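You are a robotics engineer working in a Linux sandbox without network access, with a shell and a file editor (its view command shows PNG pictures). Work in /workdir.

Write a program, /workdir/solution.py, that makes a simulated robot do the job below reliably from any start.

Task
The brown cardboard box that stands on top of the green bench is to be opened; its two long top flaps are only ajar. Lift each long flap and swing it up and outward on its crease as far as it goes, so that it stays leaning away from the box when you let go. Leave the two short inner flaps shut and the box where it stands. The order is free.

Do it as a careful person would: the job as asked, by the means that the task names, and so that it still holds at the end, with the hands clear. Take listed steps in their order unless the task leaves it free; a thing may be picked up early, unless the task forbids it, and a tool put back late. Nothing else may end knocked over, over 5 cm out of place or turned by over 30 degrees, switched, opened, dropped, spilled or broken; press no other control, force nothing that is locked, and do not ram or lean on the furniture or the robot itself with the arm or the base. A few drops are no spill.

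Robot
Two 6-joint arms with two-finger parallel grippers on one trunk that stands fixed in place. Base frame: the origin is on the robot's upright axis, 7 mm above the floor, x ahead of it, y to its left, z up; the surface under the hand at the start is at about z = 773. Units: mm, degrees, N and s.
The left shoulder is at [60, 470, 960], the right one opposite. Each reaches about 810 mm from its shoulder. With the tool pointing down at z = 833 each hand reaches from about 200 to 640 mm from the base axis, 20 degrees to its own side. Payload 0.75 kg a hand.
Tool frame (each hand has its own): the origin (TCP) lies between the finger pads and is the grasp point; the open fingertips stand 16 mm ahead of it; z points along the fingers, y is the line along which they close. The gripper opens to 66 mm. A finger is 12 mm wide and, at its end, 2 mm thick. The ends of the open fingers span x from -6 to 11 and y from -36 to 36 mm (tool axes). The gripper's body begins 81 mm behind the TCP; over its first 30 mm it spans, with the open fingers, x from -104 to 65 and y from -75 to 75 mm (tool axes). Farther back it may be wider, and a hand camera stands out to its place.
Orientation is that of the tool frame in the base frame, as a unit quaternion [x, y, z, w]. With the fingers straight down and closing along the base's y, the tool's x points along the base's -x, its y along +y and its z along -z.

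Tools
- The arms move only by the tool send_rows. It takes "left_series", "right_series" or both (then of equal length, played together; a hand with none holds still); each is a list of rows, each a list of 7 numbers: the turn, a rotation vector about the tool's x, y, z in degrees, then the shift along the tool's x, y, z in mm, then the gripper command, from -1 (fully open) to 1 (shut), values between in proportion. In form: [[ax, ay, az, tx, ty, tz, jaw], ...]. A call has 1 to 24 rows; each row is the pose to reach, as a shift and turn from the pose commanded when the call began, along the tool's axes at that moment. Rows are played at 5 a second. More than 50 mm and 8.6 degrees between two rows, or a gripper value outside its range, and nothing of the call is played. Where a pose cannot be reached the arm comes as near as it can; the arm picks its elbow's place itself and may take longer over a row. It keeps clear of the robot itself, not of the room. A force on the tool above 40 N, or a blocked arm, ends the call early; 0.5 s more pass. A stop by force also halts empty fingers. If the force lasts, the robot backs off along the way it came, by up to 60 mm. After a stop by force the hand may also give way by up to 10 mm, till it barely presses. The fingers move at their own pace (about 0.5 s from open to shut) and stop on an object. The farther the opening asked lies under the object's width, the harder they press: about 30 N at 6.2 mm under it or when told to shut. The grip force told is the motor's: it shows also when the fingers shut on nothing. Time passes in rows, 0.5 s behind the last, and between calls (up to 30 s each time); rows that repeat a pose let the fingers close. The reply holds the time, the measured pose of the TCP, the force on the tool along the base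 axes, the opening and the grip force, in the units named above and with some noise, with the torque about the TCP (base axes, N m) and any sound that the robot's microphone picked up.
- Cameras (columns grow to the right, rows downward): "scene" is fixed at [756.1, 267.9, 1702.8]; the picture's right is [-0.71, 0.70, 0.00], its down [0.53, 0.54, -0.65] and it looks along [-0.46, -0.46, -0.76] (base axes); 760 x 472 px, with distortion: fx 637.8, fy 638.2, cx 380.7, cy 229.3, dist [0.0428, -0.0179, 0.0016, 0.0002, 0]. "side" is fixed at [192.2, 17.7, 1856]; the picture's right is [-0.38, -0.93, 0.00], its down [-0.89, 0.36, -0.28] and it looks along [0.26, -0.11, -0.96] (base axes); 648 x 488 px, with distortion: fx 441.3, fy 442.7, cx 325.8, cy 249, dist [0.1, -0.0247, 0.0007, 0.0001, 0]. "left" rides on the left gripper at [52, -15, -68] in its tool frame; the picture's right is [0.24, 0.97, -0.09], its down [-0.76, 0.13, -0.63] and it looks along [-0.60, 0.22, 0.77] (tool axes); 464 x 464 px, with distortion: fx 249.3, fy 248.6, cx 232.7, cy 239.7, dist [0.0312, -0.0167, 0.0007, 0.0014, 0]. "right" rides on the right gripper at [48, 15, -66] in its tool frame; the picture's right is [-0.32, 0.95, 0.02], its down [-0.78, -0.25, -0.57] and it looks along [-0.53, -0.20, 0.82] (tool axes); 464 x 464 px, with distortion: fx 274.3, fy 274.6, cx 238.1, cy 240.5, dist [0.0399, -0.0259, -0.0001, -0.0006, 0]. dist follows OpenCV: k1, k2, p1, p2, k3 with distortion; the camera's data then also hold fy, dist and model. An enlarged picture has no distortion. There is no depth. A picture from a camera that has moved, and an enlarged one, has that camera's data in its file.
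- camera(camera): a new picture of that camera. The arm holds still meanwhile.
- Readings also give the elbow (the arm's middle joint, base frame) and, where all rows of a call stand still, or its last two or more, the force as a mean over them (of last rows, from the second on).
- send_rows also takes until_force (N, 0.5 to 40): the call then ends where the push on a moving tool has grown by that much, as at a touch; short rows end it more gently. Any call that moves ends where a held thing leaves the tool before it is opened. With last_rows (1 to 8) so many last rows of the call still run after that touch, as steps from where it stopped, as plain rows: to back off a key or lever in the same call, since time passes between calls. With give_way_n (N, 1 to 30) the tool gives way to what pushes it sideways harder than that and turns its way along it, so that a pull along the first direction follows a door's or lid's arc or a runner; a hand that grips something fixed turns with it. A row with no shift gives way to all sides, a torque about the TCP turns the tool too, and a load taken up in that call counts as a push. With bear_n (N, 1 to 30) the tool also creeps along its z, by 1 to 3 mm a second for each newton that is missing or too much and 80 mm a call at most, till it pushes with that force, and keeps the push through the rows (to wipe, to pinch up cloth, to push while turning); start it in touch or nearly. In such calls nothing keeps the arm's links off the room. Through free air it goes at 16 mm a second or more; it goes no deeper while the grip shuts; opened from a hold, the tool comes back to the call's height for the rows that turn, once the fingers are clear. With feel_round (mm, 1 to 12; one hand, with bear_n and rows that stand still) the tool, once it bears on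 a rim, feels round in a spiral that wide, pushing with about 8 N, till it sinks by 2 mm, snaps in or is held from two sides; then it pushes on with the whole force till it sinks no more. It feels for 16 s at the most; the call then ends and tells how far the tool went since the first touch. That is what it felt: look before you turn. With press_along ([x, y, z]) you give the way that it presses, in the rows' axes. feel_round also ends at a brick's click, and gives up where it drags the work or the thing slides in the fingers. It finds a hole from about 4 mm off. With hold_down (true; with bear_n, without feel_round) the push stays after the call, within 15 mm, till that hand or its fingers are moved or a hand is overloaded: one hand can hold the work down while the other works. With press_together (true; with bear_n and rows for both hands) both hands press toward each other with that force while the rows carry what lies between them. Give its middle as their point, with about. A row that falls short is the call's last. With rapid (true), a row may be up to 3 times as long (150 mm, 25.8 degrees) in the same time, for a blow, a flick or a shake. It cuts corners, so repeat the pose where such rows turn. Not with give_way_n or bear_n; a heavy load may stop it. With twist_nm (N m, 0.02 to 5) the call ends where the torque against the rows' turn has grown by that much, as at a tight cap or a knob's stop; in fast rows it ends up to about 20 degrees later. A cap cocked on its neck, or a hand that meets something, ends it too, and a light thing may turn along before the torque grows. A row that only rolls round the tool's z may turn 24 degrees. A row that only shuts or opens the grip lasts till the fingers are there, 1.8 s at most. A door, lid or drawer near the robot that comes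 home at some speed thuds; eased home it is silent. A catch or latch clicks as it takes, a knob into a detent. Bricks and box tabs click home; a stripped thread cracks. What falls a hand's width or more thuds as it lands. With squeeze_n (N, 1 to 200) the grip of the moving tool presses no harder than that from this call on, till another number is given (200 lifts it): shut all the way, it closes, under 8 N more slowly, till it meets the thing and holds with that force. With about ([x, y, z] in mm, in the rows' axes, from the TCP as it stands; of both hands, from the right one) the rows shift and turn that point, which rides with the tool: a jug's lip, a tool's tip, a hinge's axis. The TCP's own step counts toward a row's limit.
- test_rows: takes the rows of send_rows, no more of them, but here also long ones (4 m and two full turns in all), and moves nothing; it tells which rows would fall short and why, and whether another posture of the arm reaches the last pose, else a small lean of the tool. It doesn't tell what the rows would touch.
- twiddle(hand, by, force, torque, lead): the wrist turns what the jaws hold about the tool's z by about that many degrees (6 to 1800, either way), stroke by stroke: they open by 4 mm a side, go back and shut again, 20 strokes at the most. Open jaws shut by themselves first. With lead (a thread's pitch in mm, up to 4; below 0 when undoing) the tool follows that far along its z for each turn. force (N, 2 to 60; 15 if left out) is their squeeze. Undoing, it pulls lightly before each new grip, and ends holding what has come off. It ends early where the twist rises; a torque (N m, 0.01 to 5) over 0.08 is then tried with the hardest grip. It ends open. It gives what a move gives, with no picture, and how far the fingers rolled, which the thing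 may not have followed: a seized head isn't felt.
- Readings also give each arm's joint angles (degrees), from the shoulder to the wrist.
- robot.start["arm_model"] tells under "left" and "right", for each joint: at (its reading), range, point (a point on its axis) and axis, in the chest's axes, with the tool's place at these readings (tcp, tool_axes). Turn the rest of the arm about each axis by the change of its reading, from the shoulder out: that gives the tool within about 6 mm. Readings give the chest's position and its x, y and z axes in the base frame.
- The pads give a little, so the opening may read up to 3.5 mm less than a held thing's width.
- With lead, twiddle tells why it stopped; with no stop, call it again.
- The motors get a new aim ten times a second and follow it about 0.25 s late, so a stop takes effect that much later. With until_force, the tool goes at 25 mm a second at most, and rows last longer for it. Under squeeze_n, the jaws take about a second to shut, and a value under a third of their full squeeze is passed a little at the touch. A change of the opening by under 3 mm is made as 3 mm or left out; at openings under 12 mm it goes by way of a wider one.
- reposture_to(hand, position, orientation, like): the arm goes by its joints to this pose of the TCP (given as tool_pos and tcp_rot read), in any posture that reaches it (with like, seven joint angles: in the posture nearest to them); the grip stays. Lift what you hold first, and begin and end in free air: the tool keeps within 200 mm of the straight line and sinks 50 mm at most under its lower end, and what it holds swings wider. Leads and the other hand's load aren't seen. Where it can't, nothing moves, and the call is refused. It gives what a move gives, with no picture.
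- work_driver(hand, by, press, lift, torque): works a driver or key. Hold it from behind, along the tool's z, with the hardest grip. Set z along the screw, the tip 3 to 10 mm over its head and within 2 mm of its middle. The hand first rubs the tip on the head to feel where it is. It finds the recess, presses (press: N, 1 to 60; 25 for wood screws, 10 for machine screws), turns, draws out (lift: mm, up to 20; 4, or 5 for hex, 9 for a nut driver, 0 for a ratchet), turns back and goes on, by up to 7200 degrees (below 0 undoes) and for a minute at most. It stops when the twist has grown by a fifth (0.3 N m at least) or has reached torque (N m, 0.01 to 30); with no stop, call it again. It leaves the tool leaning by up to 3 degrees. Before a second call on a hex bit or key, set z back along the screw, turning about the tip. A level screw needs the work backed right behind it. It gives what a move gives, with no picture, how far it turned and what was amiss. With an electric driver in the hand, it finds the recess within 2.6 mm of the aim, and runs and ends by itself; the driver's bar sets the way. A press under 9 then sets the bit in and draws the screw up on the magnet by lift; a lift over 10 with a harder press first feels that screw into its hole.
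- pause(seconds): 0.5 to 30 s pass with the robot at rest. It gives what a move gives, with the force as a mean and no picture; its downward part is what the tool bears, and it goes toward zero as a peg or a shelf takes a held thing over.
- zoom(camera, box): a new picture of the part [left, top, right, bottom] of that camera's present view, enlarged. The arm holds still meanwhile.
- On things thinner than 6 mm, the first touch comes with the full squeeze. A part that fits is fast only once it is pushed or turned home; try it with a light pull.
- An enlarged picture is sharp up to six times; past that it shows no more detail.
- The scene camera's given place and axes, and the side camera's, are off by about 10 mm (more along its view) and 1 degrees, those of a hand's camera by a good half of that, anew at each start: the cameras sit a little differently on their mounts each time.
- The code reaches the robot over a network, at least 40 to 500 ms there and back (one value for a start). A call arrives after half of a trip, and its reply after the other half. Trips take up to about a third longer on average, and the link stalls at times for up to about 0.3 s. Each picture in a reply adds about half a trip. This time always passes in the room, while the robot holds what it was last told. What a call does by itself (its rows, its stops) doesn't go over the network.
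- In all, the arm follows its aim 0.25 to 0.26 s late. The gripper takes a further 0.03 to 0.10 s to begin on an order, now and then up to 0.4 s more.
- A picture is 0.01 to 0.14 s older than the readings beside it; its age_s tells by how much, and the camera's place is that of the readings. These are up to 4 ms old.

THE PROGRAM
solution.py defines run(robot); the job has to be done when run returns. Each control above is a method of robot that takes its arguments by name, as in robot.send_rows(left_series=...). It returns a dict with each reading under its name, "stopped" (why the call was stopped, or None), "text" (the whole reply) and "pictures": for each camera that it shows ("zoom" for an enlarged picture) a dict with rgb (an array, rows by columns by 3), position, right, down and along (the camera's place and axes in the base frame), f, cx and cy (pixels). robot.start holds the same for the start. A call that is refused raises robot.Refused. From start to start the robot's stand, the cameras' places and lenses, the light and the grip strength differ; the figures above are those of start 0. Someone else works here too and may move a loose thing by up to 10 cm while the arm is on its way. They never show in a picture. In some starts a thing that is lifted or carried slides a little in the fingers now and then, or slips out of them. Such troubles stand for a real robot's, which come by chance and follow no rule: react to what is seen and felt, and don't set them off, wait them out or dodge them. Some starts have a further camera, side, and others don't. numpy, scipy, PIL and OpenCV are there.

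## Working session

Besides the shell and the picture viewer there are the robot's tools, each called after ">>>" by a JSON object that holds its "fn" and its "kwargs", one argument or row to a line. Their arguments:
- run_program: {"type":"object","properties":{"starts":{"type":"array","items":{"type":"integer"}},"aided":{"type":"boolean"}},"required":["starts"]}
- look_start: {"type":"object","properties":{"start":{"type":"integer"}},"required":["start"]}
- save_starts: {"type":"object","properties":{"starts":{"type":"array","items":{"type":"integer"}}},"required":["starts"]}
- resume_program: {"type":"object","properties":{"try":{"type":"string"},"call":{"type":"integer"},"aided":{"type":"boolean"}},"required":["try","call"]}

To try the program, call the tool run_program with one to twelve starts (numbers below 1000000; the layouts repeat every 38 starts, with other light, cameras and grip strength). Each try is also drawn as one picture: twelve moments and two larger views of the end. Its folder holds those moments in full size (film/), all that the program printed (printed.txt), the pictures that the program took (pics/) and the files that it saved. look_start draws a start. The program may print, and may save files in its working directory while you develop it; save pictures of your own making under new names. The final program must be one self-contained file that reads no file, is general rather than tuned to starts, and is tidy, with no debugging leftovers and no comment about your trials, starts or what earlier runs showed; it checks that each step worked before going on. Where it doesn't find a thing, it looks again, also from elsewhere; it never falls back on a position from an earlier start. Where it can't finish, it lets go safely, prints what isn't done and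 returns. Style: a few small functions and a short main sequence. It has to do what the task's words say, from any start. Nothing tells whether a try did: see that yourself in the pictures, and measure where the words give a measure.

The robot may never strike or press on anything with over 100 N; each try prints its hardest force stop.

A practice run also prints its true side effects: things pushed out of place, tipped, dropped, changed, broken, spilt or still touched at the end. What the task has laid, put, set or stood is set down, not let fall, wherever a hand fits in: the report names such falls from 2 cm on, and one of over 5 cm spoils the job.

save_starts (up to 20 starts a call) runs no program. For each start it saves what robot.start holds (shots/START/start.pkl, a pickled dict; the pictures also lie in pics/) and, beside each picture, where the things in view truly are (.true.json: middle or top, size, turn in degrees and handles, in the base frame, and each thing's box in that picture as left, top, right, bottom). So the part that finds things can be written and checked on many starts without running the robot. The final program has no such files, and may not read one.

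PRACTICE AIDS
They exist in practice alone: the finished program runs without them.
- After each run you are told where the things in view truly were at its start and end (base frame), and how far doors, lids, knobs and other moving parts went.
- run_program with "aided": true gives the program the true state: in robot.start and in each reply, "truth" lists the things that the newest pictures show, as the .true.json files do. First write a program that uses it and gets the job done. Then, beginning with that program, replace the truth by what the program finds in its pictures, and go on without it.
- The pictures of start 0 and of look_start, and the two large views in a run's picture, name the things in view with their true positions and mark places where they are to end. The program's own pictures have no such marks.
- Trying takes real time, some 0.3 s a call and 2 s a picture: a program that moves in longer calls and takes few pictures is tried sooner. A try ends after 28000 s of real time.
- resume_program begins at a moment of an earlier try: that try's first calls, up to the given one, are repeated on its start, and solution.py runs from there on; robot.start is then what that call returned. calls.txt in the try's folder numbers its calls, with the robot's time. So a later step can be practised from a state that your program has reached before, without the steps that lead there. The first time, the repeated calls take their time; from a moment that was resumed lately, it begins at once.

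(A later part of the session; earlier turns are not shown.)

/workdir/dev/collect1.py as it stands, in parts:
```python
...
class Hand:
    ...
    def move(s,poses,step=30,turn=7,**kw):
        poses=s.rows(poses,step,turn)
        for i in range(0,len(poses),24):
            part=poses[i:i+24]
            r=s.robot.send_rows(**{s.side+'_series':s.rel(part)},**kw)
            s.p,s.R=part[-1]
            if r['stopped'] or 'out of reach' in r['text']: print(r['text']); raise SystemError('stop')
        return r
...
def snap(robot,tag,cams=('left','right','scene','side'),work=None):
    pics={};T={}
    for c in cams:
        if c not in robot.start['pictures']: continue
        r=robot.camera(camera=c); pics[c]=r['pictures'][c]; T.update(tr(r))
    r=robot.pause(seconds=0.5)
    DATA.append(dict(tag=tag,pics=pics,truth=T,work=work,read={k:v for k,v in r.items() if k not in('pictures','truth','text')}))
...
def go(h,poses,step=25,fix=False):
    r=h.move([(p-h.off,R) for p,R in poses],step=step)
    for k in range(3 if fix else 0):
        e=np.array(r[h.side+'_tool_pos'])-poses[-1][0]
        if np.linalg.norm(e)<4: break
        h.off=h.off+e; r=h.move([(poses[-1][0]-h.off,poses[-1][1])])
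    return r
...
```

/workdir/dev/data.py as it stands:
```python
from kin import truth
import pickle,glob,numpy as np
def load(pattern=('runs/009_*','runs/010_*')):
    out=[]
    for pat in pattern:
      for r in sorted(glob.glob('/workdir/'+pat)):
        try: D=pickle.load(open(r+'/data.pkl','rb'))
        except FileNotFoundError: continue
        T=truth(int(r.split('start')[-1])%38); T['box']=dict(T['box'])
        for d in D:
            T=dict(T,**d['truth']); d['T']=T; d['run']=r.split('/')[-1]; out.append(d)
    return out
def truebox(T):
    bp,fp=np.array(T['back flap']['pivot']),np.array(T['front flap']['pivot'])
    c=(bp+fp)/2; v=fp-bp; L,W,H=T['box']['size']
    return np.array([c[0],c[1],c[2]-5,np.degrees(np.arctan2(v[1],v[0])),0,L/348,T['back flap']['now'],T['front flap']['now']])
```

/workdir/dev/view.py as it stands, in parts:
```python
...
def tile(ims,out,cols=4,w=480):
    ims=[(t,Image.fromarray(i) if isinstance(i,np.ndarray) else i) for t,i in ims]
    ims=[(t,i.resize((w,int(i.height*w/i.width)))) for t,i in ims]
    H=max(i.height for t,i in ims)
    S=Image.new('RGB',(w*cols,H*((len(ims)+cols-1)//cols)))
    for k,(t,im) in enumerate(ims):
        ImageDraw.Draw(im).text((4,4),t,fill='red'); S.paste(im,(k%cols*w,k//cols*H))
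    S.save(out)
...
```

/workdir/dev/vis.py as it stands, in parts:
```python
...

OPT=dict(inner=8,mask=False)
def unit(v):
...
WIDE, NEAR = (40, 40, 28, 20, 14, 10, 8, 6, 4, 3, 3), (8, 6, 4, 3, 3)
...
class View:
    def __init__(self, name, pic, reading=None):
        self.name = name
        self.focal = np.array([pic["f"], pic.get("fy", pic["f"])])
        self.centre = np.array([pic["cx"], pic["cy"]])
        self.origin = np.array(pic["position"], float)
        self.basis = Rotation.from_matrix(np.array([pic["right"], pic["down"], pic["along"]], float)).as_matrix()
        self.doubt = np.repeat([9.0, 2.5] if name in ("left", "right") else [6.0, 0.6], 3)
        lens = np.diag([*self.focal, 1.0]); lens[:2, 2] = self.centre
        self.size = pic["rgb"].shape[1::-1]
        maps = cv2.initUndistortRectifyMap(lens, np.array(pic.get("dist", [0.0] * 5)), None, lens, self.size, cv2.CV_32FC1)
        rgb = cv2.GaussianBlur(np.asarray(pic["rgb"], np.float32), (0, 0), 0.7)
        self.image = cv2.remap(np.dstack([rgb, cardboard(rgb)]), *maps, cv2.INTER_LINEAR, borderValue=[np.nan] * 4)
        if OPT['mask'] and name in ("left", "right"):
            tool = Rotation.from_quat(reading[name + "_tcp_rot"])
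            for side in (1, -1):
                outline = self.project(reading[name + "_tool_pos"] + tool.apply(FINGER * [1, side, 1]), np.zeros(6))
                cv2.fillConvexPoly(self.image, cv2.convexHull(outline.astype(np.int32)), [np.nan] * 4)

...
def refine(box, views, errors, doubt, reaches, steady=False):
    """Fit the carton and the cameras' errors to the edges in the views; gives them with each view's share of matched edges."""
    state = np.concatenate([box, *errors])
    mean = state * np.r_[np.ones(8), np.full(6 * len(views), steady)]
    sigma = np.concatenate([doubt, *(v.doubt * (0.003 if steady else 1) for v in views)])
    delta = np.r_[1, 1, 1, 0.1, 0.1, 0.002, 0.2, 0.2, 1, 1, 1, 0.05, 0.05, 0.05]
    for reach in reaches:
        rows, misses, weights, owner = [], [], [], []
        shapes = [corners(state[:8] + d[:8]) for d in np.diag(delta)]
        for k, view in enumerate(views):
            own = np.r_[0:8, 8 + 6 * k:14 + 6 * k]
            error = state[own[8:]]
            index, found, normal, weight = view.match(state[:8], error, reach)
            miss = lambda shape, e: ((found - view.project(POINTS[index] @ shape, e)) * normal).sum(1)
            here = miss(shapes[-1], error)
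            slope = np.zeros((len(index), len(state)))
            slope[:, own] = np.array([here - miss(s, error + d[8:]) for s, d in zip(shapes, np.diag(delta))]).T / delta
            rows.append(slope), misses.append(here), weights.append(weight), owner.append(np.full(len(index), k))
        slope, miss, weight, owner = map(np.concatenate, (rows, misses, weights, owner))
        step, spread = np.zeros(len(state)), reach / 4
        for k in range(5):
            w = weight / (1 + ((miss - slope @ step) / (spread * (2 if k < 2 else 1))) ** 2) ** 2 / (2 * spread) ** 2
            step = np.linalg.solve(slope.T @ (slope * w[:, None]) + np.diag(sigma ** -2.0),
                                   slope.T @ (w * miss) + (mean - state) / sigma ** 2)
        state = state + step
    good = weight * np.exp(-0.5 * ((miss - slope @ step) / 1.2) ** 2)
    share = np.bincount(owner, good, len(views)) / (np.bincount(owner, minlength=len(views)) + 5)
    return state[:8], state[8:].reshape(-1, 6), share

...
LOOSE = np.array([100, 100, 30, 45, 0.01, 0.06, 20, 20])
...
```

View /workdir/dev/a.png

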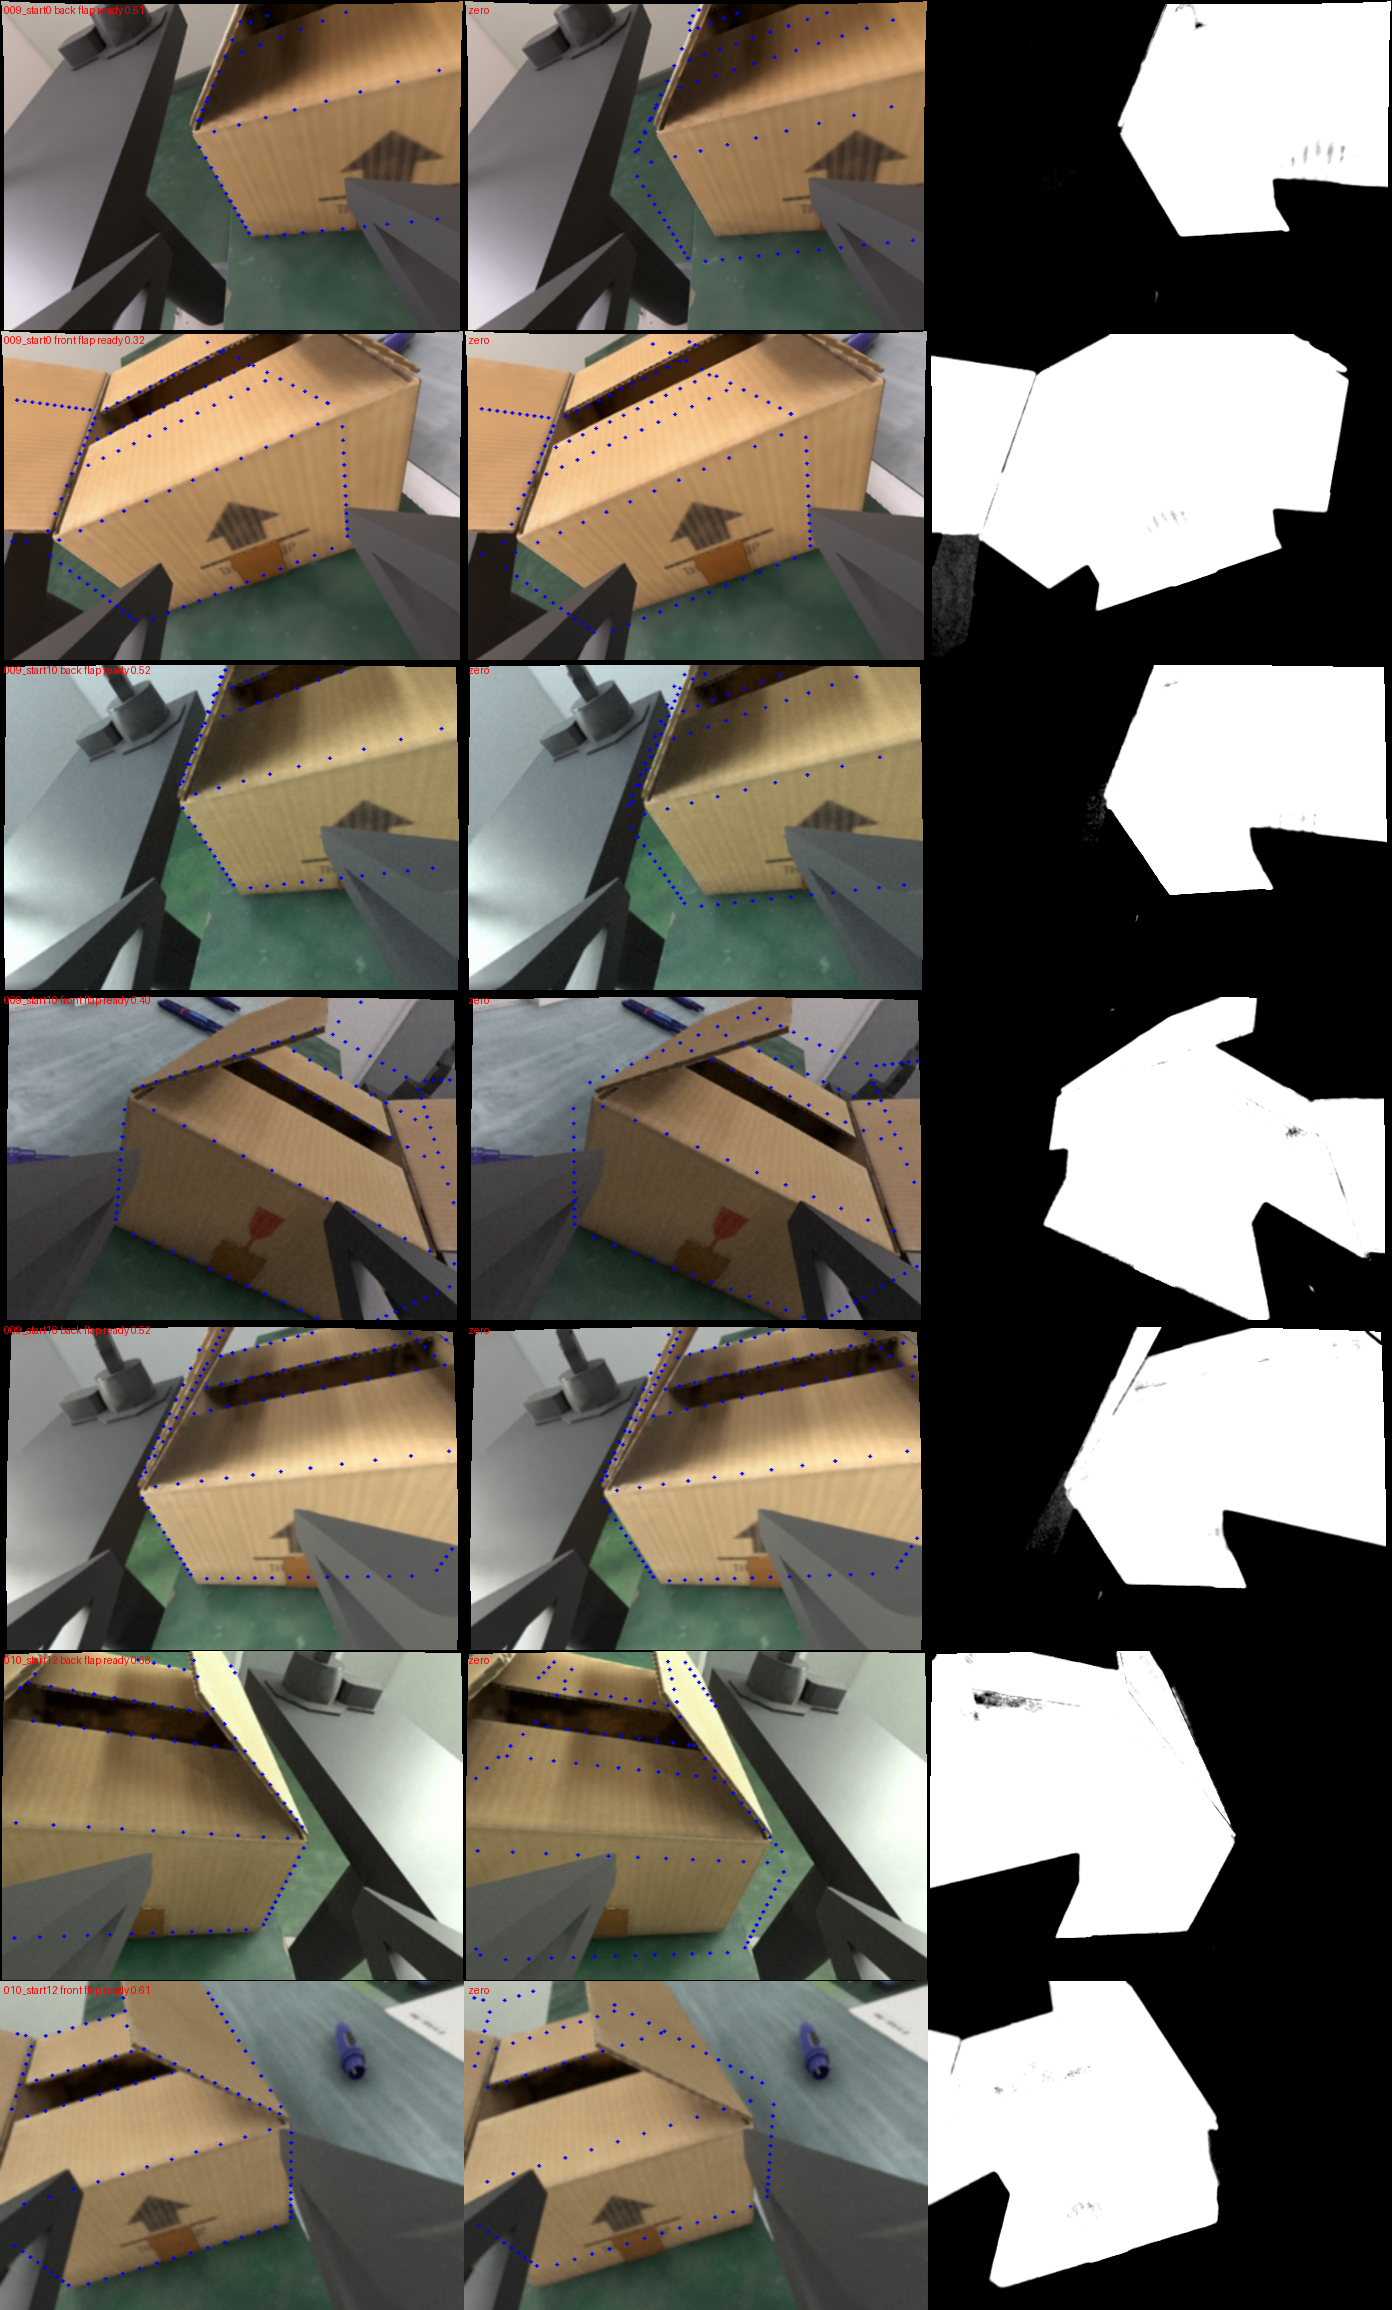

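```bash
cd /workdir/dev && sed -i 's|\*\* 2 / (2 \* spread) \*\* 2|** 2 / OPT["sig"](reach) ** 2|; s|OPT=dict(inner=8,mask=False)|OPT=dict(inner=14,mask=False,sig=lambda r:r/2)|' vis.py && cat > t6.py <<'E'
from t1 import *
np.set_printoptions(suppress=True,linewidth=200)
D=[d for d in load() if 'ready' in d['tag']]
for d in D: d['V']=[View(c,p,d['read']) for c,p in d['pics'].items()]
for sched in [WIDE,(80,56,40,28,20,14,10,8,6,4,3,3),(80,80,56,40,28,20,14,14,10,8,6,4,3,3)]:
 for nm,sig in (('r/2',lambda r:r/2),('1+r/6',lambda r:1+r/6),('1.5+r/20',lambda r:1.5+r/20)):
  OPT.update(sig=sig); S=[]; S2=[]; np.random.seed(0)
  for d in D:
   for k in range(2):
    tb=truebox(d['T']); V=d['V'];  names=[v.name for v in V]
    w=d['work']; i=names.index(w); e0=np.zeros((len(V),6))
    b,e,s=refine(tb+np.r_[5,-5,5,.5,0,.01,1,1]*np.random.randn(8)*(1+k),V,e0,LOOSE,sched); v=V[i]; S.append(s[i]); S2+=list(np.delete(s,i))
  print(len(sched),nm,np.round(np.sort(S)[:12],2),np.round(np.sort(S2)[:4],2))
E
python3 t6.py
```

```text
11 r/2 [0.32 0.39 0.39 0.44 0.45 0.51 0.51 0.52 0.52 0.54 0.56 0.59] [0.65 0.65 0.67 0.67]
11 1+r/6 [0.43 0.5  0.5  0.51 0.56 0.57 0.58 0.6  0.6  0.6  0.6  0.61] [0.63 0.64 0.64 0.66]
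11 1.5+r/20 [0.33 0.34 0.43 0.49 0.5  0.5  0.51 0.52 0.52 0.54 0.54 0.6 ] [0.63 0.63 0.63 0.63]
12 r/2 [0.39 0.4  0.44 0.44 0.51 0.51 0.52 0.52 0.56 0.56 0.6  0.6 ] [0.64 0.65 0.67 0.67]
12 1+r/6 [0.43 0.43 0.49 0.5  0.5  0.51 0.51 0.52 0.52 0.52 0.53 0.56] [0.57 0.59 0.6  0.6 ]
12 1.5+r/20 [0.42 0.44 0.44 0.45 0.48 0.49 0.5  0.51 0.51 0.51 0.51 0.52] [0.43 0.57 0.58 0.6 ]
14 r/2 [0.39 0.4  0.44 0.45 0.51 0.51 0.52 0.52 0.56 0.59 0.6  0.6 ] [0.65 0.65 0.67 0.67]
14 1+r/6 [0.43 0.44 0.44 0.49 0.5  0.51 0.51 0.52 0.52 0.52 0.53 0.54] [0.43 0.57 0.59 0.6 ]
14 1.5+r/20 [0.42 0.43 0.44 0.44 0.48 0.48 0.49 0.49 0.5  0.51 0.51 0.51] [0.43 0.57 0.57 0.58]
```

```bash
cd /workdir && cp solution.py dev/collect2.py && cat > solution.py <<'E'
"""Opens the two long flaps of the carton on the bench.

The carton is found by fitting a model of its edges to the pictures. For each flap, one hand slips
its shut fingers under it from the carton's end and carries it round its crease up to the stop,
while the other hand's camera and the fixed cameras watch the flap and the carton.
"""
from collections import namedtuple

import cv2
import numpy as np
from scipy.spatial.transform import Rotation

UP = np.array([0.0, 0.0, 1.0])
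SIDES = {"left": 1, "right": -1}

# A carton is a vector: x, y, z of the middle of its rim, then the entries named here.
# Flap angles are degrees from upright: below 0 over the carton, above 0 leaning away from it.
YAW, ROCK, SCALE, BACK, FRONT = range(3, 8)
FLAPS = {BACK: "near long flap", FRONT: "far long flap"}
SIZE = np.array([268.0, 348.0, 142.0])              # width, length and height at scale 1
ANY_CARTON = np.array([0, 0, 920, 0, 0, 1, -45, -45.0])
STOP = 60                                           # about where a crease stops its flap
WIDE_OPEN = STOP - 5

# How far each entry of a carton may be off, in a new search, while it is watched, and when it is known.
SEARCHED = np.array([100, 100, 30, 45, 0.01, 0.06, 20, 20])
WATCHED = np.array([10, 10, 4, 4, 2, 1e-4, 15, 15])
KNOWN = np.full(8, 1e-4)
REACHES = (40, 40, 28, 20, 14, 10, 8, 6, 4, 3, 3)   # pixels searched across the edges, round by round
FINE_REACH = 14                                     # from here on, edges inside the outline count too
GOOD_SHARE = 0.5                                    # of a view's edge points, matched in a good fit

# The model's faces (a corner and its two neighbours) and edges, as numbers of corners().
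FACES = np.array([(0, 1, 5), (10, 11, 15), (0, 1, 10), (5, 6, 15), (1, 6, 11), (2, 3, 12), (7, 8, 17)])
END_EDGES = [(0, 1), (5, 6), (0, 5), (1, 6), (2, 3), (7, 8), (4, 9)]
EDGES = END_EDGES + [(a + 10, b + 10) for a, b in END_EDGES] + [(a, a + 10) for a in (0, 1, 3, 5, 6, 8)]
RIM = [1, 6, 11, 16]
TANGENTS = np.repeat([np.eye(20)[b] - np.eye(20)[a] for a, b in EDGES], 12, axis=0)
POINTS = np.maximum(-TANGENTS, 0) + TANGENTS * np.tile(np.linspace(0.07, 0.93, 12), len(EDGES))[:, None]

# Where the hands wait and watch (x, y to their own side, z, downward slope of the fingers).
POSTS = [(450, 450, 1180, 0.33), (420, 500, 1230, 0.3), (480, 400, 1230, 0.5)]
SHOULDER = np.array([60.0, 470.0, 960.0])
ARM, WRIST_TO_TCP, TCP_TO_TIP = 606, 200, 16
OPEN, SHUT = -1.0, 1.0
UNDER_END, UNDER_EDGE = 42, 30                      # fingertips from a flap's end and from its free edge
TRIES = 4

Fit = namedtuple("Fit", "box errors share")


class Trouble(Exception):
    """A step did not go as planned."""


def unit(v):
    return v / np.linalg.norm(v, axis=-1, keepdims=True)


# ---------------------------------------------------------------- the carton's model

def axes(box):
    """The carton's directions across, along and up."""
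    return Rotation.from_euler("ZY", box[[YAW, ROCK]], degrees=True).as_matrix().T


def corners(box):
    """Foot, rim, crease, long flap's edge and short flap's edge; for both sides, at both ends."""
    w, l, h = SIZE * box[SCALE] * [0.5, 0.5, 1]
    end = []
    for out, angle in zip((-1, 1), np.radians(box[BACK:])):
        edge = [out * (w - 2) * (1 + np.sin(angle)), l - 3, 5 + (w - 2) * np.cos(angle)]
        end += [[out * w, l, -h - 1], [out * w, l, 1], [out * (w - 2), l - 3, 5], edge, [out * (w - 4), l - w - 1, 1]]
    return box[:3] + np.vstack([end, np.array(end) * [1, -1, 1]]) @ axes(box)


def depth_of(shape, origin, rays):
    """After how many of its lengths each ray meets the carton; infinite where it misses."""
    corner = shape[FACES[:, 0]]
    u, v = shape[FACES[:, 1]] - corner, shape[FACES[:, 2]] - corner
    normal = np.cross(u, v)
    depth = ((corner - origin) * normal).sum(1) / (rays @ normal.T + 1e-9)
    hit = origin + depth[..., None] * rays[:, None] - corner
    a, b = (hit * u).sum(2) / (u * u).sum(1), (hit * v).sum(2) / (v * v).sum(1)
    return np.where((depth > 0) & (abs(a - 0.5) <= 0.5) & (abs(b - 0.5) <= 0.5), depth, np.inf).min(1)


def shift_between(a, b):
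    """The farthest that a corner of the rim lies apart in two cartons."""
    return np.linalg.norm(corners(a) - corners(b), axis=1)[RIM].max()


def with_angles(box, flap, angles):
    return [np.r_[box[:flap], angle, box[flap + 1:]] for angle in angles]


# ---------------------------------------------------------------- fitting the model to pictures

def cardboard(rgb):
    """From 0 to 1, how much each pixel looks like cardboard, allowing for colour cast and glare."""
    r, g, b = np.moveaxis(rgb + 8, 2, 0)
    warmth = (r - b) / r
    grey = (abs(r - g) < 0.12 * r) & (abs(warmth) < 0.25) & (r < 230)
    warmth = warmth - np.median(np.append(warmth[grey], 0)) * np.interp(r, [200, 263], [1, 0.3])
    usual = np.interp(r, [40, 70, 200, 263], [0.6, 0.36, 0.3, 0.08])
    return np.clip(2 * np.minimum(warmth / usual - 0.3, 8 * ((r - g) / r + 0.08)), 0, 1).astype(np.float32)


class View:
    """An undistorted picture. A camera's error is a shift (mm) and a turn (degrees) from its given place."""

    def __init__(self, name, pic):
        self.size = pic["rgb"].shape[1::-1]
        self.focal, self.centre = np.array([pic["f"], pic.get("fy", pic["f"])]), np.array([pic["cx"], pic["cy"]])
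        self.origin = np.array(pic["position"], float)
        self.basis = Rotation.from_matrix([pic["right"], pic["down"], pic["along"]]).as_matrix()
        self.doubt = np.repeat([9.0, 2.5] if name in SIDES else [6.0, 0.6], 3)
        lens = np.c_[np.diag(np.r_[self.focal, 1])[:, :2], np.r_[self.centre, 1]]
        dist = np.array(pic.get("dist", np.zeros(5)), float)
        rgb = cv2.GaussianBlur(np.asarray(pic["rgb"], np.float32), (0, 0), 0.7)
        self.image = np.dstack([rgb, cardboard(rgb)])
        self.image = self.sample(cv2.initUndistortRectifyMap(lens, dist, None, lens, self.size, cv2.CV_32FC2)[0])

    def pose(self, error):
        return self.origin + error[:3], self.basis @ cv2.Rodrigues(np.radians(error[3:]))[0]

    def project(self, points, error):
        origin, basis = self.pose(error)
        local = (points - origin) @ basis.T
        return local[..., :2] / np.maximum(local[..., 2:], 1) * self.focal + self.centre

    def rays(self, pixels, error):
        return np.c_[(pixels - self.centre) / self.focal, np.ones(len(pixels))] @ self.pose(error)[1]

    def holds(self, pixels):
        return (abs(pixels / self.size - 0.5) < 0.48).all(-1)

    def sample(self, pixels):
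        return cv2.remap(self.image, pixels.astype(np.float32), None, cv2.INTER_LINEAR, borderMode=cv2.BORDER_REPLICATE)


def edge_points(view, box, error):
    """The model's edge points in a view: pixels, normals, the carton's side (0 for both), and which are seen."""
    shape, origin = corners(box), view.pose(error)[0]
    points = POINTS @ shape
    pixel = view.project(points, error)
    normal = unit(view.project(points + 0.01 * TANGENTS @ shape, error) - pixel + 1e-9)[:, ::-1] * [1, -1]
    ahead, behind = (np.isfinite(depth_of(shape, origin, view.rays(pixel + s * normal, error))) for s in (3, -3))
    seen = (depth_of(shape, origin, points - origin) > 0.98) & view.holds(pixel)
    return pixel, normal, 1.0 * ahead - behind, seen


def edge_scores(view, pixel, normal, inward, reach):
    """How much each place from -reach to reach along the normals looks like an edge of the carton."""
    width = max(2, reach // 2)
    line = pixel[:, None] + np.arange(0.5 - reach - width, reach + width)[:, None] * normal[:, None]
    profile = np.mean([view.sample(line + normal[:, None, ::-1] * [s, -s]) for s in (-2, 0, 2)], 0)
    total = np.cumsum(np.pad(profile, ((0, 0), (1, 0), (0, 0))), 1)
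    mean = (total[:, width:] - total[:, :-width]) / width
    before, after = mean[:, :-width], mean[:, width:]
    score = 0.5 * inward[:, None] * (after - before)[..., 3]
    if reach <= FINE_REACH:
        rise, level = (np.linalg.norm(c[..., :3], axis=2) for c in (after - before, (after + before) / 2))
        brown = np.maximum(after[..., 3] * (inward[:, None] >= 0), before[..., 3] * (inward[:, None] <= 0))
        score += rise / (level + 60) * (0.45 + brown)
    return score * view.holds(pixel[:, None] + np.arange(-reach, reach + 1)[:, None] * normal[:, None])


def match(view, box, error, reach):
    """The seen edge points: their numbers, the nearby edge in the picture, its normal and its strength."""
    pixel, normal, inward, seen = edge_points(view, box, error)
    score, places = edge_scores(view, pixel, normal, inward, reach), np.arange(-reach, reach + 1)
    top = np.argmax((score * (1 - 0.4 * (places / reach) ** 2))[:, 1:-1], 1) + 1
    low, peak, high = (score[np.arange(len(top)), top + k] for k in (-1, 0, 1))
    away = places[top] + np.clip((high - low) / np.maximum(2 * (2 * peak - low - high), 1e-6), -0.5, 0.5)
    index = np.flatnonzero(seen & ((inward != 0) | (reach <= FINE_REACH)))
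    return index, (pixel + away[:, None] * normal)[index], normal[index], np.clip(peak / 0.3, 0, 1)[index]


def linearise(views, state, reach):
    """For all matched points: the miss in pixels, its slope by the state, its strength and its view."""
    nudges = np.diag([1, 1, 1, 0.1, 0.1, 0.002, 0.2, 0.2, 1, 1, 1, 0.05, 0.05, 0.05])
    shapes, parts = [corners(state[:8] + nudge[:8]) for nudge in nudges], []
    for k, view in enumerate(views):
        own = np.r_[0:8, 8 + 6 * k:14 + 6 * k]
        error = state[own[8:]]
        index, found, normal, strength = match(view, state[:8], error, reach)
        here = view.project(POINTS[index] @ shapes[-1], error)
        nudged = np.array([view.project(POINTS[index] @ s, error + n[8:]) for s, n in zip(shapes, nudges)])
        slope = np.zeros((len(index), len(state)))
        slope[:, own] = ((nudged - here) * normal).sum(2).T / nudges.diagonal()
        parts.append((((found - here) * normal).sum(1), slope, strength, np.full(len(index), k)))
    return map(np.concatenate, zip(*parts))


def refine(views, box, doubt, errors, reaches=REACHES, cameras_known=False):
    """Moves the carton, and the cameras unless they are known, till the model's edges lie on the pictures'."""
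    state = np.concatenate([box, *errors])
    expected = np.r_[box, state[8:] * cameras_known]
    stiffness = np.concatenate([doubt, *(view.doubt * (0.003 if cameras_known else 1) for view in views)]) ** -2.0
    for reach in reaches:
        miss, slope, strength, owner = linearise(views, state, reach)
        step = np.zeros(len(state))
        for spread in reach / np.array([2, 2, 4, 4, 4]):
            weight = strength / ((1 + ((miss - slope @ step) / spread) ** 2) * (1 + reach / 6)) ** 2
            step = np.linalg.solve(slope.T @ (slope * weight[:, None]) + np.diag(stiffness),
                                   slope.T @ (weight * miss) + stiffness * (expected - state))
        state = state + step
    matched = strength * np.exp(-0.5 * ((miss - slope @ step) / 1.2) ** 2)
    share = np.bincount(owner, matched, len(views)) / (np.bincount(owner, minlength=len(views)) + 5)
    return Fit(state[:8], state[8:].reshape(-1, 6), share)


def best(fits):
    return max(fits, key=lambda fit: fit.share.mean())


def brownest_place(views, height):
    """The place over the bench where a carton would cover the most cardboard in the pictures."""
    places = np.mgrid[200:800:20, -400:401:20, 0:1].reshape(3, -1).T + height * UP
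    points = places[:, None] + np.mgrid[-110:111:55, -110:111:55, -120:1:60].reshape(3, -1).T
    pixels = [view.project(points, np.zeros(6)) for view in views]
    brown = sum(((view.sample(p)[..., 3] - 0.5) * view.holds(p)).sum(1) for view, p in zip(views, pixels))
    return places[brown.argmax()]


def find_carton(views, last):
    """The best fit from many first guesses: of place and turn, then of each flap's angle."""
    place, errors = brownest_place(views, last[2]), np.zeros((len(views), 6))
    guesses = [np.r_[last[:ROCK], 0, last[SCALE:]]] + [np.r_[place, yaw, 0, last[SCALE:]] for yaw in range(-60, 91, 30)]
    fit = best(refine(views, guess, SEARCHED, errors) for guess in guesses)
    for flap in FLAPS:
        guesses = with_angles(fit.box, flap, range(-65, 61, 25))
        fit = best([fit] + [refine(views, guess, SEARCHED, fit.errors, REACHES[3:]) for guess in guesses])
    return fit


class Eyes:
    """Keeps the carton as last seen, and the errors of the cameras that saw it."""

    def __init__(self, robot):
        self.robot, self.box, self.errors = robot, ANY_CARTON, {}
        self.cameras = [name for name in ("left", "right", "scene", "side") if name in robot.start["pictures"]]

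    def views(self, names):
        return [View(name, self.robot.camera(camera=name)["pictures"][name]) for name in names]

    def find(self):
        """Searches all cameras' pictures anew; tells whether two of them show the carton clearly."""
        fit = find_carton(self.views(self.cameras), self.box)
        print("find", np.round(fit.box, 2), np.round(fit.share, 2))
        if (fit.share > GOOD_SHARE).sum() < 2:
            return False
        self.box, self.errors = fit.box, dict(zip(self.cameras, fit.errors))
        return True

    def watch(self, busy, flap, turned=0):
        """Follows the carton with the cameras that stand still, after a flap may have turned that far."""
        names = [name for name in self.cameras if name != busy]
        views, errors = self.views(names), [self.errors[name] for name in names]
        guesses = with_angles(self.box, flap, self.box[flap] + np.arange(0, turned + 11, 10))
        fit = best(refine(views, guess, WATCHED, errors, REACHES[3:], cameras_known=True) for guess in guesses)
        print("  watch", round(turned, 1), np.round(fit.box, 1), np.round(fit.share, 2), round(shift_between(fit.box, self.box), 1))
        if fit.share.max() < GOOD_SHARE:
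            raise Trouble("the carton is not where it was last seen")
        self.box = fit.box
        return self.box

    def tip_error(self, hand):
        """How far the fingertips truly lie from their reading, by the hand's own view of the carton."""
        view, = self.views([hand.side])
        turns = [np.zeros(3), *(6 * np.eye(3)), *(-6 * np.eye(3))]
        fit = best(refine([view], self.box, KNOWN, [np.r_[0, 0, 0, turn]]) for turn in turns)
        origin, basis = view.pose(fit.errors[0])
        error = origin + view.basis @ (hand.tip() - view.origin) @ basis - hand.tip()
        print("  tip", np.round(error), np.round(fit.errors[0], 1), np.round(fit.share, 2))
        return error if fit.share[0] > 0.8 * GOOD_SHARE and np.linalg.norm(error) < 40 else np.zeros(3)


# ---------------------------------------------------------------- moving the hands

def pointing(direction):
    """The tool's orientation with the fingers along a direction and the camera on top."""
    z = unit(direction)
    y = unit(np.cross(z, UP))
    return Rotation.from_matrix(np.c_[np.cross(y, z), y, z])


def in_steps(start, poses, step):
    """The way from start through the poses, cut into steps that fit in a row."""
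    way = []
    for (p, r), (q, s) in zip([start, *poses], poses):
        turn = (r.inv() * s).as_rotvec()
        count = int(max(np.linalg.norm(q - p) / step, np.degrees(np.linalg.norm(turn)) / 7)) + 1
        way += [(p + (q - p) * k, r * Rotation.from_rotvec(turn * k)) for k in np.arange(1, count + 1) / count]
    return way


class Hand:
    """One arm. A pose is the TCP's position and orientation; offset is how far the hand lands off its command."""

    def __init__(self, robot, side):
        self.robot, self.side, self.reply = robot, side, robot.start
        self.commanded, self.post, self.jaw, self.offset = self.measured(), None, OPEN, np.zeros(3)

    def measured(self):
        return np.array(self.reply[self.side + "_tool_pos"]), Rotation.from_quat(self.reply[self.side + "_tcp_rot"])

    def tip(self):
        position, turn = self.measured()
        return position + turn.apply([0, 0, TCP_TO_TIP])

    def send(self, way):
        position, turn = self.commanded
        rows = [[*(turn.inv() * r).as_rotvec(degrees=True).tolist(), *turn.inv().apply(p - position).tolist(), self.jaw]
                for p, r in way]
        self.reply = self.robot.send_rows(**{self.side + "_series": rows})
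        self.commanded = way[-1]
        if self.reply["stopped"] or "out of reach" in self.reply["text"]:
            self.commanded, self.offset = self.measured(), np.zeros(3)
            raise Trouble(f"the {self.side} arm was stopped: {self.reply['stopped'] or 'out of reach'}")

    def move(self, poses, step=25):
        way = in_steps(self.commanded, [(p - self.offset, r) for p, r in poses], step)
        for first in range(0, len(way), 24):
            self.send(way[first:first + 24])

    def move_exactly(self, pose, tip_error):
        """Goes to a pose and makes up for the arm's sag and for the error of its readings."""
        for _ in range(5):
            self.move([pose])
            miss = self.measured()[0] + tip_error - pose[0]
            if np.linalg.norm(miss) < 5:
                return
            self.offset = np.clip(self.offset + miss, -60, 60)
        if np.linalg.norm(miss) > 12:
            raise Trouble(f"the {self.side} hand does not get to the flap")

    def take_post(self, x, y, z, slope):
        """Goes to wait beside the carton, high above the bench and looking across it."""
        post = np.array([x, y * SIDES[self.side], z], float), pointing(np.array([0.03, -SIDES[self.side], -slope]))
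        self.reply = self.robot.reposture_to(hand=self.side, position=post[0].tolist(), orientation=post[1].as_quat().tolist())
        self.commanded = self.post = post
        if self.reply["stopped"]:
            raise Trouble(f"the {self.side} arm was stopped: {self.reply['stopped']}")

    def withdraw(self, inward):
        """Lifts off the flap, backs out over the carton's end and returns to the post."""
        (position, turn), self.offset = self.commanded, np.zeros(3)
        self.move([(position + 45 * UP - 10 * inward, turn), (position + 85 * UP - 120 * inward, turn)], step=15)
        self.jaw = OPEN
        self.move([self.post])


class Arc:
    """The fingertips' way round a flap's crease, at the carton's end on that hand's side."""

    def __init__(self, box, flap, side, swing):
        across, along, _ = axes(box)
        half_width, half_length, _ = SIZE * box[SCALE] / 2
        self.side, self.swing, self.radius = side, swing, half_width - UNDER_EDGE
        self.out = across if flap == FRONT else -across
        self.inward = -SIDES[side] * np.copysign(1, along[1]) * along
        self.hub = box[:3] + (half_width - 2) * self.out + 5 * UP - (half_length - UNDER_END) * self.inward
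        self.entry = max(box[flap] - 20, -78)

    def pose(self, angle, back=0, up=0):
        """As the flap rises the fingers turn toward it, by swing at most, so that only their tips touch it."""
        lean, yaw, pitch = np.radians([angle, *(np.interp(angle, [-40, 45], r) for r in ([10, self.swing], [15, 27]))])
        tip = self.hub + self.radius * (np.sin(lean) * self.out + np.cos(lean) * UP) - back * self.inward + up * UP
        direction = np.cos(pitch) * (np.cos(yaw) * self.inward + np.sin(yaw) * self.out) - np.sin(pitch) * UP
        return tip - TCP_TO_TIP * direction, pointing(direction)

    def leeway(self):
        """How far the arm stays from its limits all along the way."""
        poses = [self.pose(self.entry, 150), self.pose(STOP, up=60), *map(self.pose, np.linspace(self.entry, STOP + 8, 7))]
        return min(arm_leeway(self.side, *pose) for pose in poses)


def arm_leeway(side, position, turn):
    """How far a pose lies inside the arm's reach and the bend of its wrist; below 0 when outside."""
    fingers = turn.apply([0, 0, 1])
    wrist = position - WRIST_TO_TCP * fingers - SHOULDER * [1, SIDES[side], 1]
    span, way = np.linalg.norm(wrist), unit(wrist)
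    stretch = min(span / ARM, 1)
    forearm = stretch * way - np.sqrt(1 - stretch ** 2) * unit(UP - way[2] * way)
    bend = np.degrees(np.arccos(np.clip(forearm @ fingers, -1, 1)))
    return min((ARM - 6 - span) / 2, (span - 150) / 2, bend - 15, 126 - bend)


def arcs_for(box, flap):
    """The ways that the hands can take, the easiest first."""
    arcs = [Arc(box, flap, side, swing) for side in SIDES for swing in range(10, 61, 10)]
    arcs.sort(key=lambda arc: min(arc.leeway(), 25) + 0.01 * (arc.leeway() - arc.swing), reverse=True)
    return [arc for arc in arcs if arc.leeway() > 0]


# ---------------------------------------------------------------- the steps of the job

def survey(robot, hands, eyes):
    """Finds the carton and its flaps, trying other posts for the hands where it is not seen."""
    for post in POSTS:
        for hand in hands.values():
            hand.take_post(*post)
        robot.pause(seconds=0.5)
        if eyes.find():
            return eyes.box
    raise Trouble("the carton was not found")


def reach_under(hand, eyes, flap, arc):
    """Slips the shut fingers into the gap under the flap, as long as the carton stays where it was."""
    planned = eyes.box

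    def check_carton():
        if shift_between(eyes.watch(hand.side, flap), planned) > 12:
            raise Trouble("the carton has moved")

    hand.move([arc.pose(arc.entry, 170, 120), arc.pose(arc.entry, 160, 50)])
    check_carton()
    tip_error = eyes.tip_error(hand)
    hand.jaw, hand.offset = SHUT, tip_error
    hand.move_exactly(arc.pose(arc.entry, 130), tip_error)
    hand.move_exactly(arc.pose(arc.entry, 75), tip_error)
    check_carton()
    hand.move([arc.pose(arc.entry)], step=12)


def swing_to_stop(hand, eyes, flap, arc):
    """Carries the flap round in ever smaller steps, till the carton stirs or the flap turns no farther."""
    start, aim, idle = eyes.box, arc.entry, 0
    while aim < STOP + 25 and idle < 6:
        before = eyes.box
        step = np.clip(0.6 * (STOP - max(before[flap], aim)), 2, 55)
        hand.move([arc.pose(angle) for angle in np.linspace(aim, aim + step, int(step / 5) + 2)[1:]], step=12)
        aim += step
        box = eyes.watch(hand.side, flap, step)
        if box[flap] > WIDE_OPEN and step < 4 and shift_between(box, before) > 3:
            return
        if shift_between(box, start) > 20:
            raise Trouble("the carton slides along with the flap")
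        idle = idle + step if box[flap] - before[flap] < 0.3 * step else 0


def open_flap(robot, hands, eyes, flap):
    """Swings one flap open, and again from where it stands if it is not seen wide open after letting go."""
    for attempt in range(TRIES):
        arcs = arcs_for(eyes.box, flap)
        if eyes.box[flap] > WIDE_OPEN or not arcs:
            return
        arc = arcs[attempt % len(arcs)]
        hand = hands[arc.side]
        print(FLAPS[flap], arc.side, arc.swing, round(arc.leeway()))
        try:
            reach_under(hand, eyes, flap, arc)
            swing_to_stop(hand, eyes, flap, arc)
        except (Trouble, robot.Refused) as trouble:
            print(f"Letting go of the {FLAPS[flap]}: {trouble}.")
        hand.withdraw(arc.inward)
        survey(robot, hands, eyes)


def run(robot):
    hands, eyes = {side: Hand(robot, side) for side in SIDES}, Eyes(robot)
    try:
        survey(robot, hands, eyes)
        for flap in FLAPS:
            open_flap(robot, hands, eyes, flap)
    except (Trouble, robot.Refused) as trouble:
        print(f"Cannot go on: {trouble}.")
    for flap, name in FLAPS.items():
        if eyes.box[flap] > WIDE_OPEN:
            print(f"The {name} leans outward by {eyes.box[flap]:.0f} degrees.")
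        else:
            print(f"Not done: the {name} is not wide open.")
E
cat > dev/t8.py <<'E'
import sys,time; sys.path[:0]=['/workdir/dev','/workdir']
from data import *
import solution as S
from solution import *
np.set_printoptions(suppress=True,linewidth=200)
S.print=lambda *a:None
class R:
    def camera(s,camera): return {'pictures':{camera:s.d['pics'][camera]}}
drop=sys.argv[1:]; A=[];F=[];C=[]; t=time.time()
for d in load():
    tb=truebox(d['T']); tag=d['tag']
    if tag=='ajar':
        r=R(); r.start={'pictures':{c:0 for c in d['pics'] if c not in drop}}; E=Eyes(r); cams=E.cameras
    r.d=d; E.cameras=[c for c in cams if c in d['pics']]
    if tag=='ajar' or 'done' in tag:
        ok=E.find(); x=E.box-tb; F.append(x[BACK:]); print(d['run'],tag,ok,np.round(x,1)); continue
    k=BACK if 'back' in tag else FRONT; w=d['work']
    if 'ready' in tag:
        if k==FRONT and d['run'][:3]=='010':
            E.box[ROCK]=0; assert E.find()
        b0=E.box; b=E.watch(w,k); r.start=dict(r.start,**d['read']); h=Hand(r,w); off=E.tip_error(h)
        print('   ready shift',round(shift_between(b,b0),1),'off',np.round(off)); last=-68; continue
    th=float(tag.split()[-1]); before=E.box
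    try: b=E.watch(w,k,th-last)
    except Trouble: print('LOST'); continue
    last=th; A.append((tb[k],b[k]-tb[k]))
    print('      ',tag,tb[k],d['T']['box']['tilt'],'err',round(b[k]-tb[k],1),'step shift',round(shift_between(b,before),1),'total',round(shift_between(b,b0),1))
A=np.array(A); F=np.array(F)
for m in (A[:,0]<52,A[:,0]>=52): print(A[m,1].mean().round(2),A[m,1].std().round(2),np.sort(abs(A[m,1]))[-5:].round(1))
print(F.mean(0),F.std(0),abs(F).max(0),time.time()-t)
E
cd dev && (python3 t8.py > t8a.txt 2>&1 & python3 t8.py side > t8b.txt 2>&1; wait); grep -v "^       " t8b.txt; tail -3 t8a.txt; grep -c LOST t8a.txt t8b.txt
```

```text
009_start0 ajar True [ -5.4 -10.5  -1.6   0.5  -0.    0.   -0.1   1. ]
   ready shift 0.7 off [-25. -16. -11.]
009_start0 back flap done True [ -1.7 -11.7  -4.7   0.2  -0.    0.   -0.9   0.4]
   ready shift 0.8 off [-21.  -0. -18.]
009_start0 front flap done True [  0.8 -10.8  -5.5   0.6  -0.    0.   -0.2   0.1]
009_start10 ajar True [-2.9 -3.7 -0.1  0.5 -0.   0.   0.6 -0.2]
   ready shift 0.4 off [-12. -19.  -4.]
009_start10 back flap done True [-5.6 -4.8 -2.8  0.1 -0.   0.   0.1 -0.8]
   ready shift 0.9 off [ 7. 15. 15.]
009_start10 front flap done True [-4.9 -4.2 -4.   0.1 -0.   0.   0.2 -0.8]
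009_start16 ajar True [-2.1 -3.5 -1.3 -0.2 -0.   0.   0.1  0.8]
   ready shift 0.2 off [-5.  1. -7.]
009_start16 back flap done True [-1.5 -3.9 -4.3 -0.4 -0.   0.  -0.4  0.5]
   ready shift 0.4 off [ -3.  -5. -10.]
009_start16 front flap done True [-0.7 -4.8 -6.5  0.  -0.   0.  -0.5 -1.5]
009_start2 ajar True [ 8.2 -5.  -8.7 -0.  -0.   0.   0.   1.6]
   ready shift 0.5 off [ 6.  4. -1.]
009_start2 back flap done True [ 9.  -3.6 -9.   0.1 -0.   0.   0.   1.2]
   ready shift 0.5 off [9. 8. 4.]
009_start2 front flap done True [ 8.6 -2.8 -9.2  0.3 -0.   0.   0.   0. ]
010_start1 ajar True [ 3.6 -2.1  0.5  0.3 -0.  -0.  -0.1  0.6]
   ready shift 0.6 off [ 6. -4.  7.]
   ready shift 1.8 off [-2.  2. -9.]
010_start1 done True [ 0.7 -2.  -2.8  0.1 -0.  -0.  -0.3 -0.8]
010_start11 ajar True [ 2.9 -8.   3.  -0.3  0.  -0.   0.1  0. ]
   ready shift 1.1 off [-8. -6. -3.]
   ready shift 0.5 off [-11.   1.  -3.]
010_start11 done True [-0.6 -8.7  0.4  0.1  0.  -0.  -0.7  1. ]
010_start12 ajar True [-2.   6.2  1.3  0.5 -0.   0.  -0.4  0.9]
   ready shift 0.6 off [-7.  7. -9.]
   ready shift 0.2 off [13. -8. 16.]
010_start12 done True [-1.9  5.5 -0.2  0.4 -0.   0.  -0.1 -1. ]
010_start13 ajar True [ 9.8 -8.5  4.   0.5  0.   0.   0.   1. ]
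   ready shift 0.7 off [ -2. -11. -13.]
   ready shift 0.3 off [15. 12. 13.]
010_start13 done True [ 8.2 -9.5  3.1  0.1 -0.   0.  -0.3 -0.2]
010_start14 ajar True [ 3.2  2.1 -4.4 -0.3  0.  -0.  -0.2  0.7]
   ready shift 0.8 off [  3.  -1. -10.]
   ready shift 0.4 off [-5. -6. -9.]
010_start14 done True [ 4.8  2.9 -5.5 -0.2  0.  -0.  -0.3  0.5]
010_start15 ajar True [-4.5  3.5 10.4  0.5  0.  -0.  -0.4  1.2]
   ready shift 0.3 off [-10.  -1.  -4.]
   ready shift 0.4 off [-3.  5.  5.]
010_start15 done True [-3.4  3.3  8.   0.7  0.  -0.  -0.5  0.2]
010_start17 ajar True [ 0.7  3.5 -5.4  0.2 -0.   0.   0.   0.5]
   ready shift 0.7 off [1. 7. 2.]
   ready shift 0.3 off [-2.  6.  2.]
010_start17 done True [ 3.5  4.4 -8.   0.2 -0.   0.  -0.5 -0.5]
010_start18 ajar True [-1.4 -4.8  5.9 -0.2 -0.   0.   0.1  0.4]
   ready shift 0.4 off [ 4. -0. -2.]
   ready shift 1.1 off [-3.  2. 12.]
010_start18 done True [-1.8 -5.6  3.6 -0.  -0.   0.  -0.6 -0.5]
010_start5 ajar True [ 5.3  6.1  0.4 -0.2  0.   0.  -0.2  1. ]
   ready shift 0.6 off [ -4.   6. -17.]
   ready shift 0.2 off [-4.  9. -4.]
010_start5 done True [ 4.9  4.  -3.1 -0.6 -0.   0.  -0.5 -0.6]
010_start7 ajar True [-4.6 -3.5  4.4 -0.1  0.   0.  -0.   1. ]
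   ready shift 1.0 off [-8. -5. -3.]
   ready shift 0.4 off [-5. -6. -4.]
010_start7 done True [-5.8 -4.8  1.1 -0.5  0.   0.  -0.3  0.3]
010_start8 ajar True [-0.   5.   0.7  0.4  0.  -0.  -0.2  0.9]
   ready shift 0.6 off [-1.  8. -5.]
   ready shift 0.6 off [ 4. -5.  3.]
010_start8 done True [-0.2  3.8 -0.6  0.3  0.  -0.  -0.6  0.5]
010_start9 ajar True [-0.1 -1.6 -0.5 -0.2  0.  -0.  -0.5  0.4]
   ready shift 0.1 off [18. -0.  9.]
   ready shift 0.8 off [ 4. -0.  6.]
010_start9 done True [-0.2 -1.7 -2.4 -0.3  0.  -0.  -0.6  0.3]
-0.28 0.85 [1.4 1.5 1.6 2.  2. ]
-0.12 1.48 [ 1.7  1.8  1.9  2.  13.2]
[-0.22422536  0.27897678] [0.29663177 0.70868754] [0.91477375 1.55087343] 100.88080310821533
-0.16 1.14 [1.9 2.2 2.3 2.3 3.2]
-0.13 1.49 [ 1.6  1.8  1.8  2.  13.4]
[-0.10307571  0.33578565] [0.26090284 0.57737767] [0.65459771 1.26427367] 129.4153470993042
t8a.txt:0
t8b.txt:0
```

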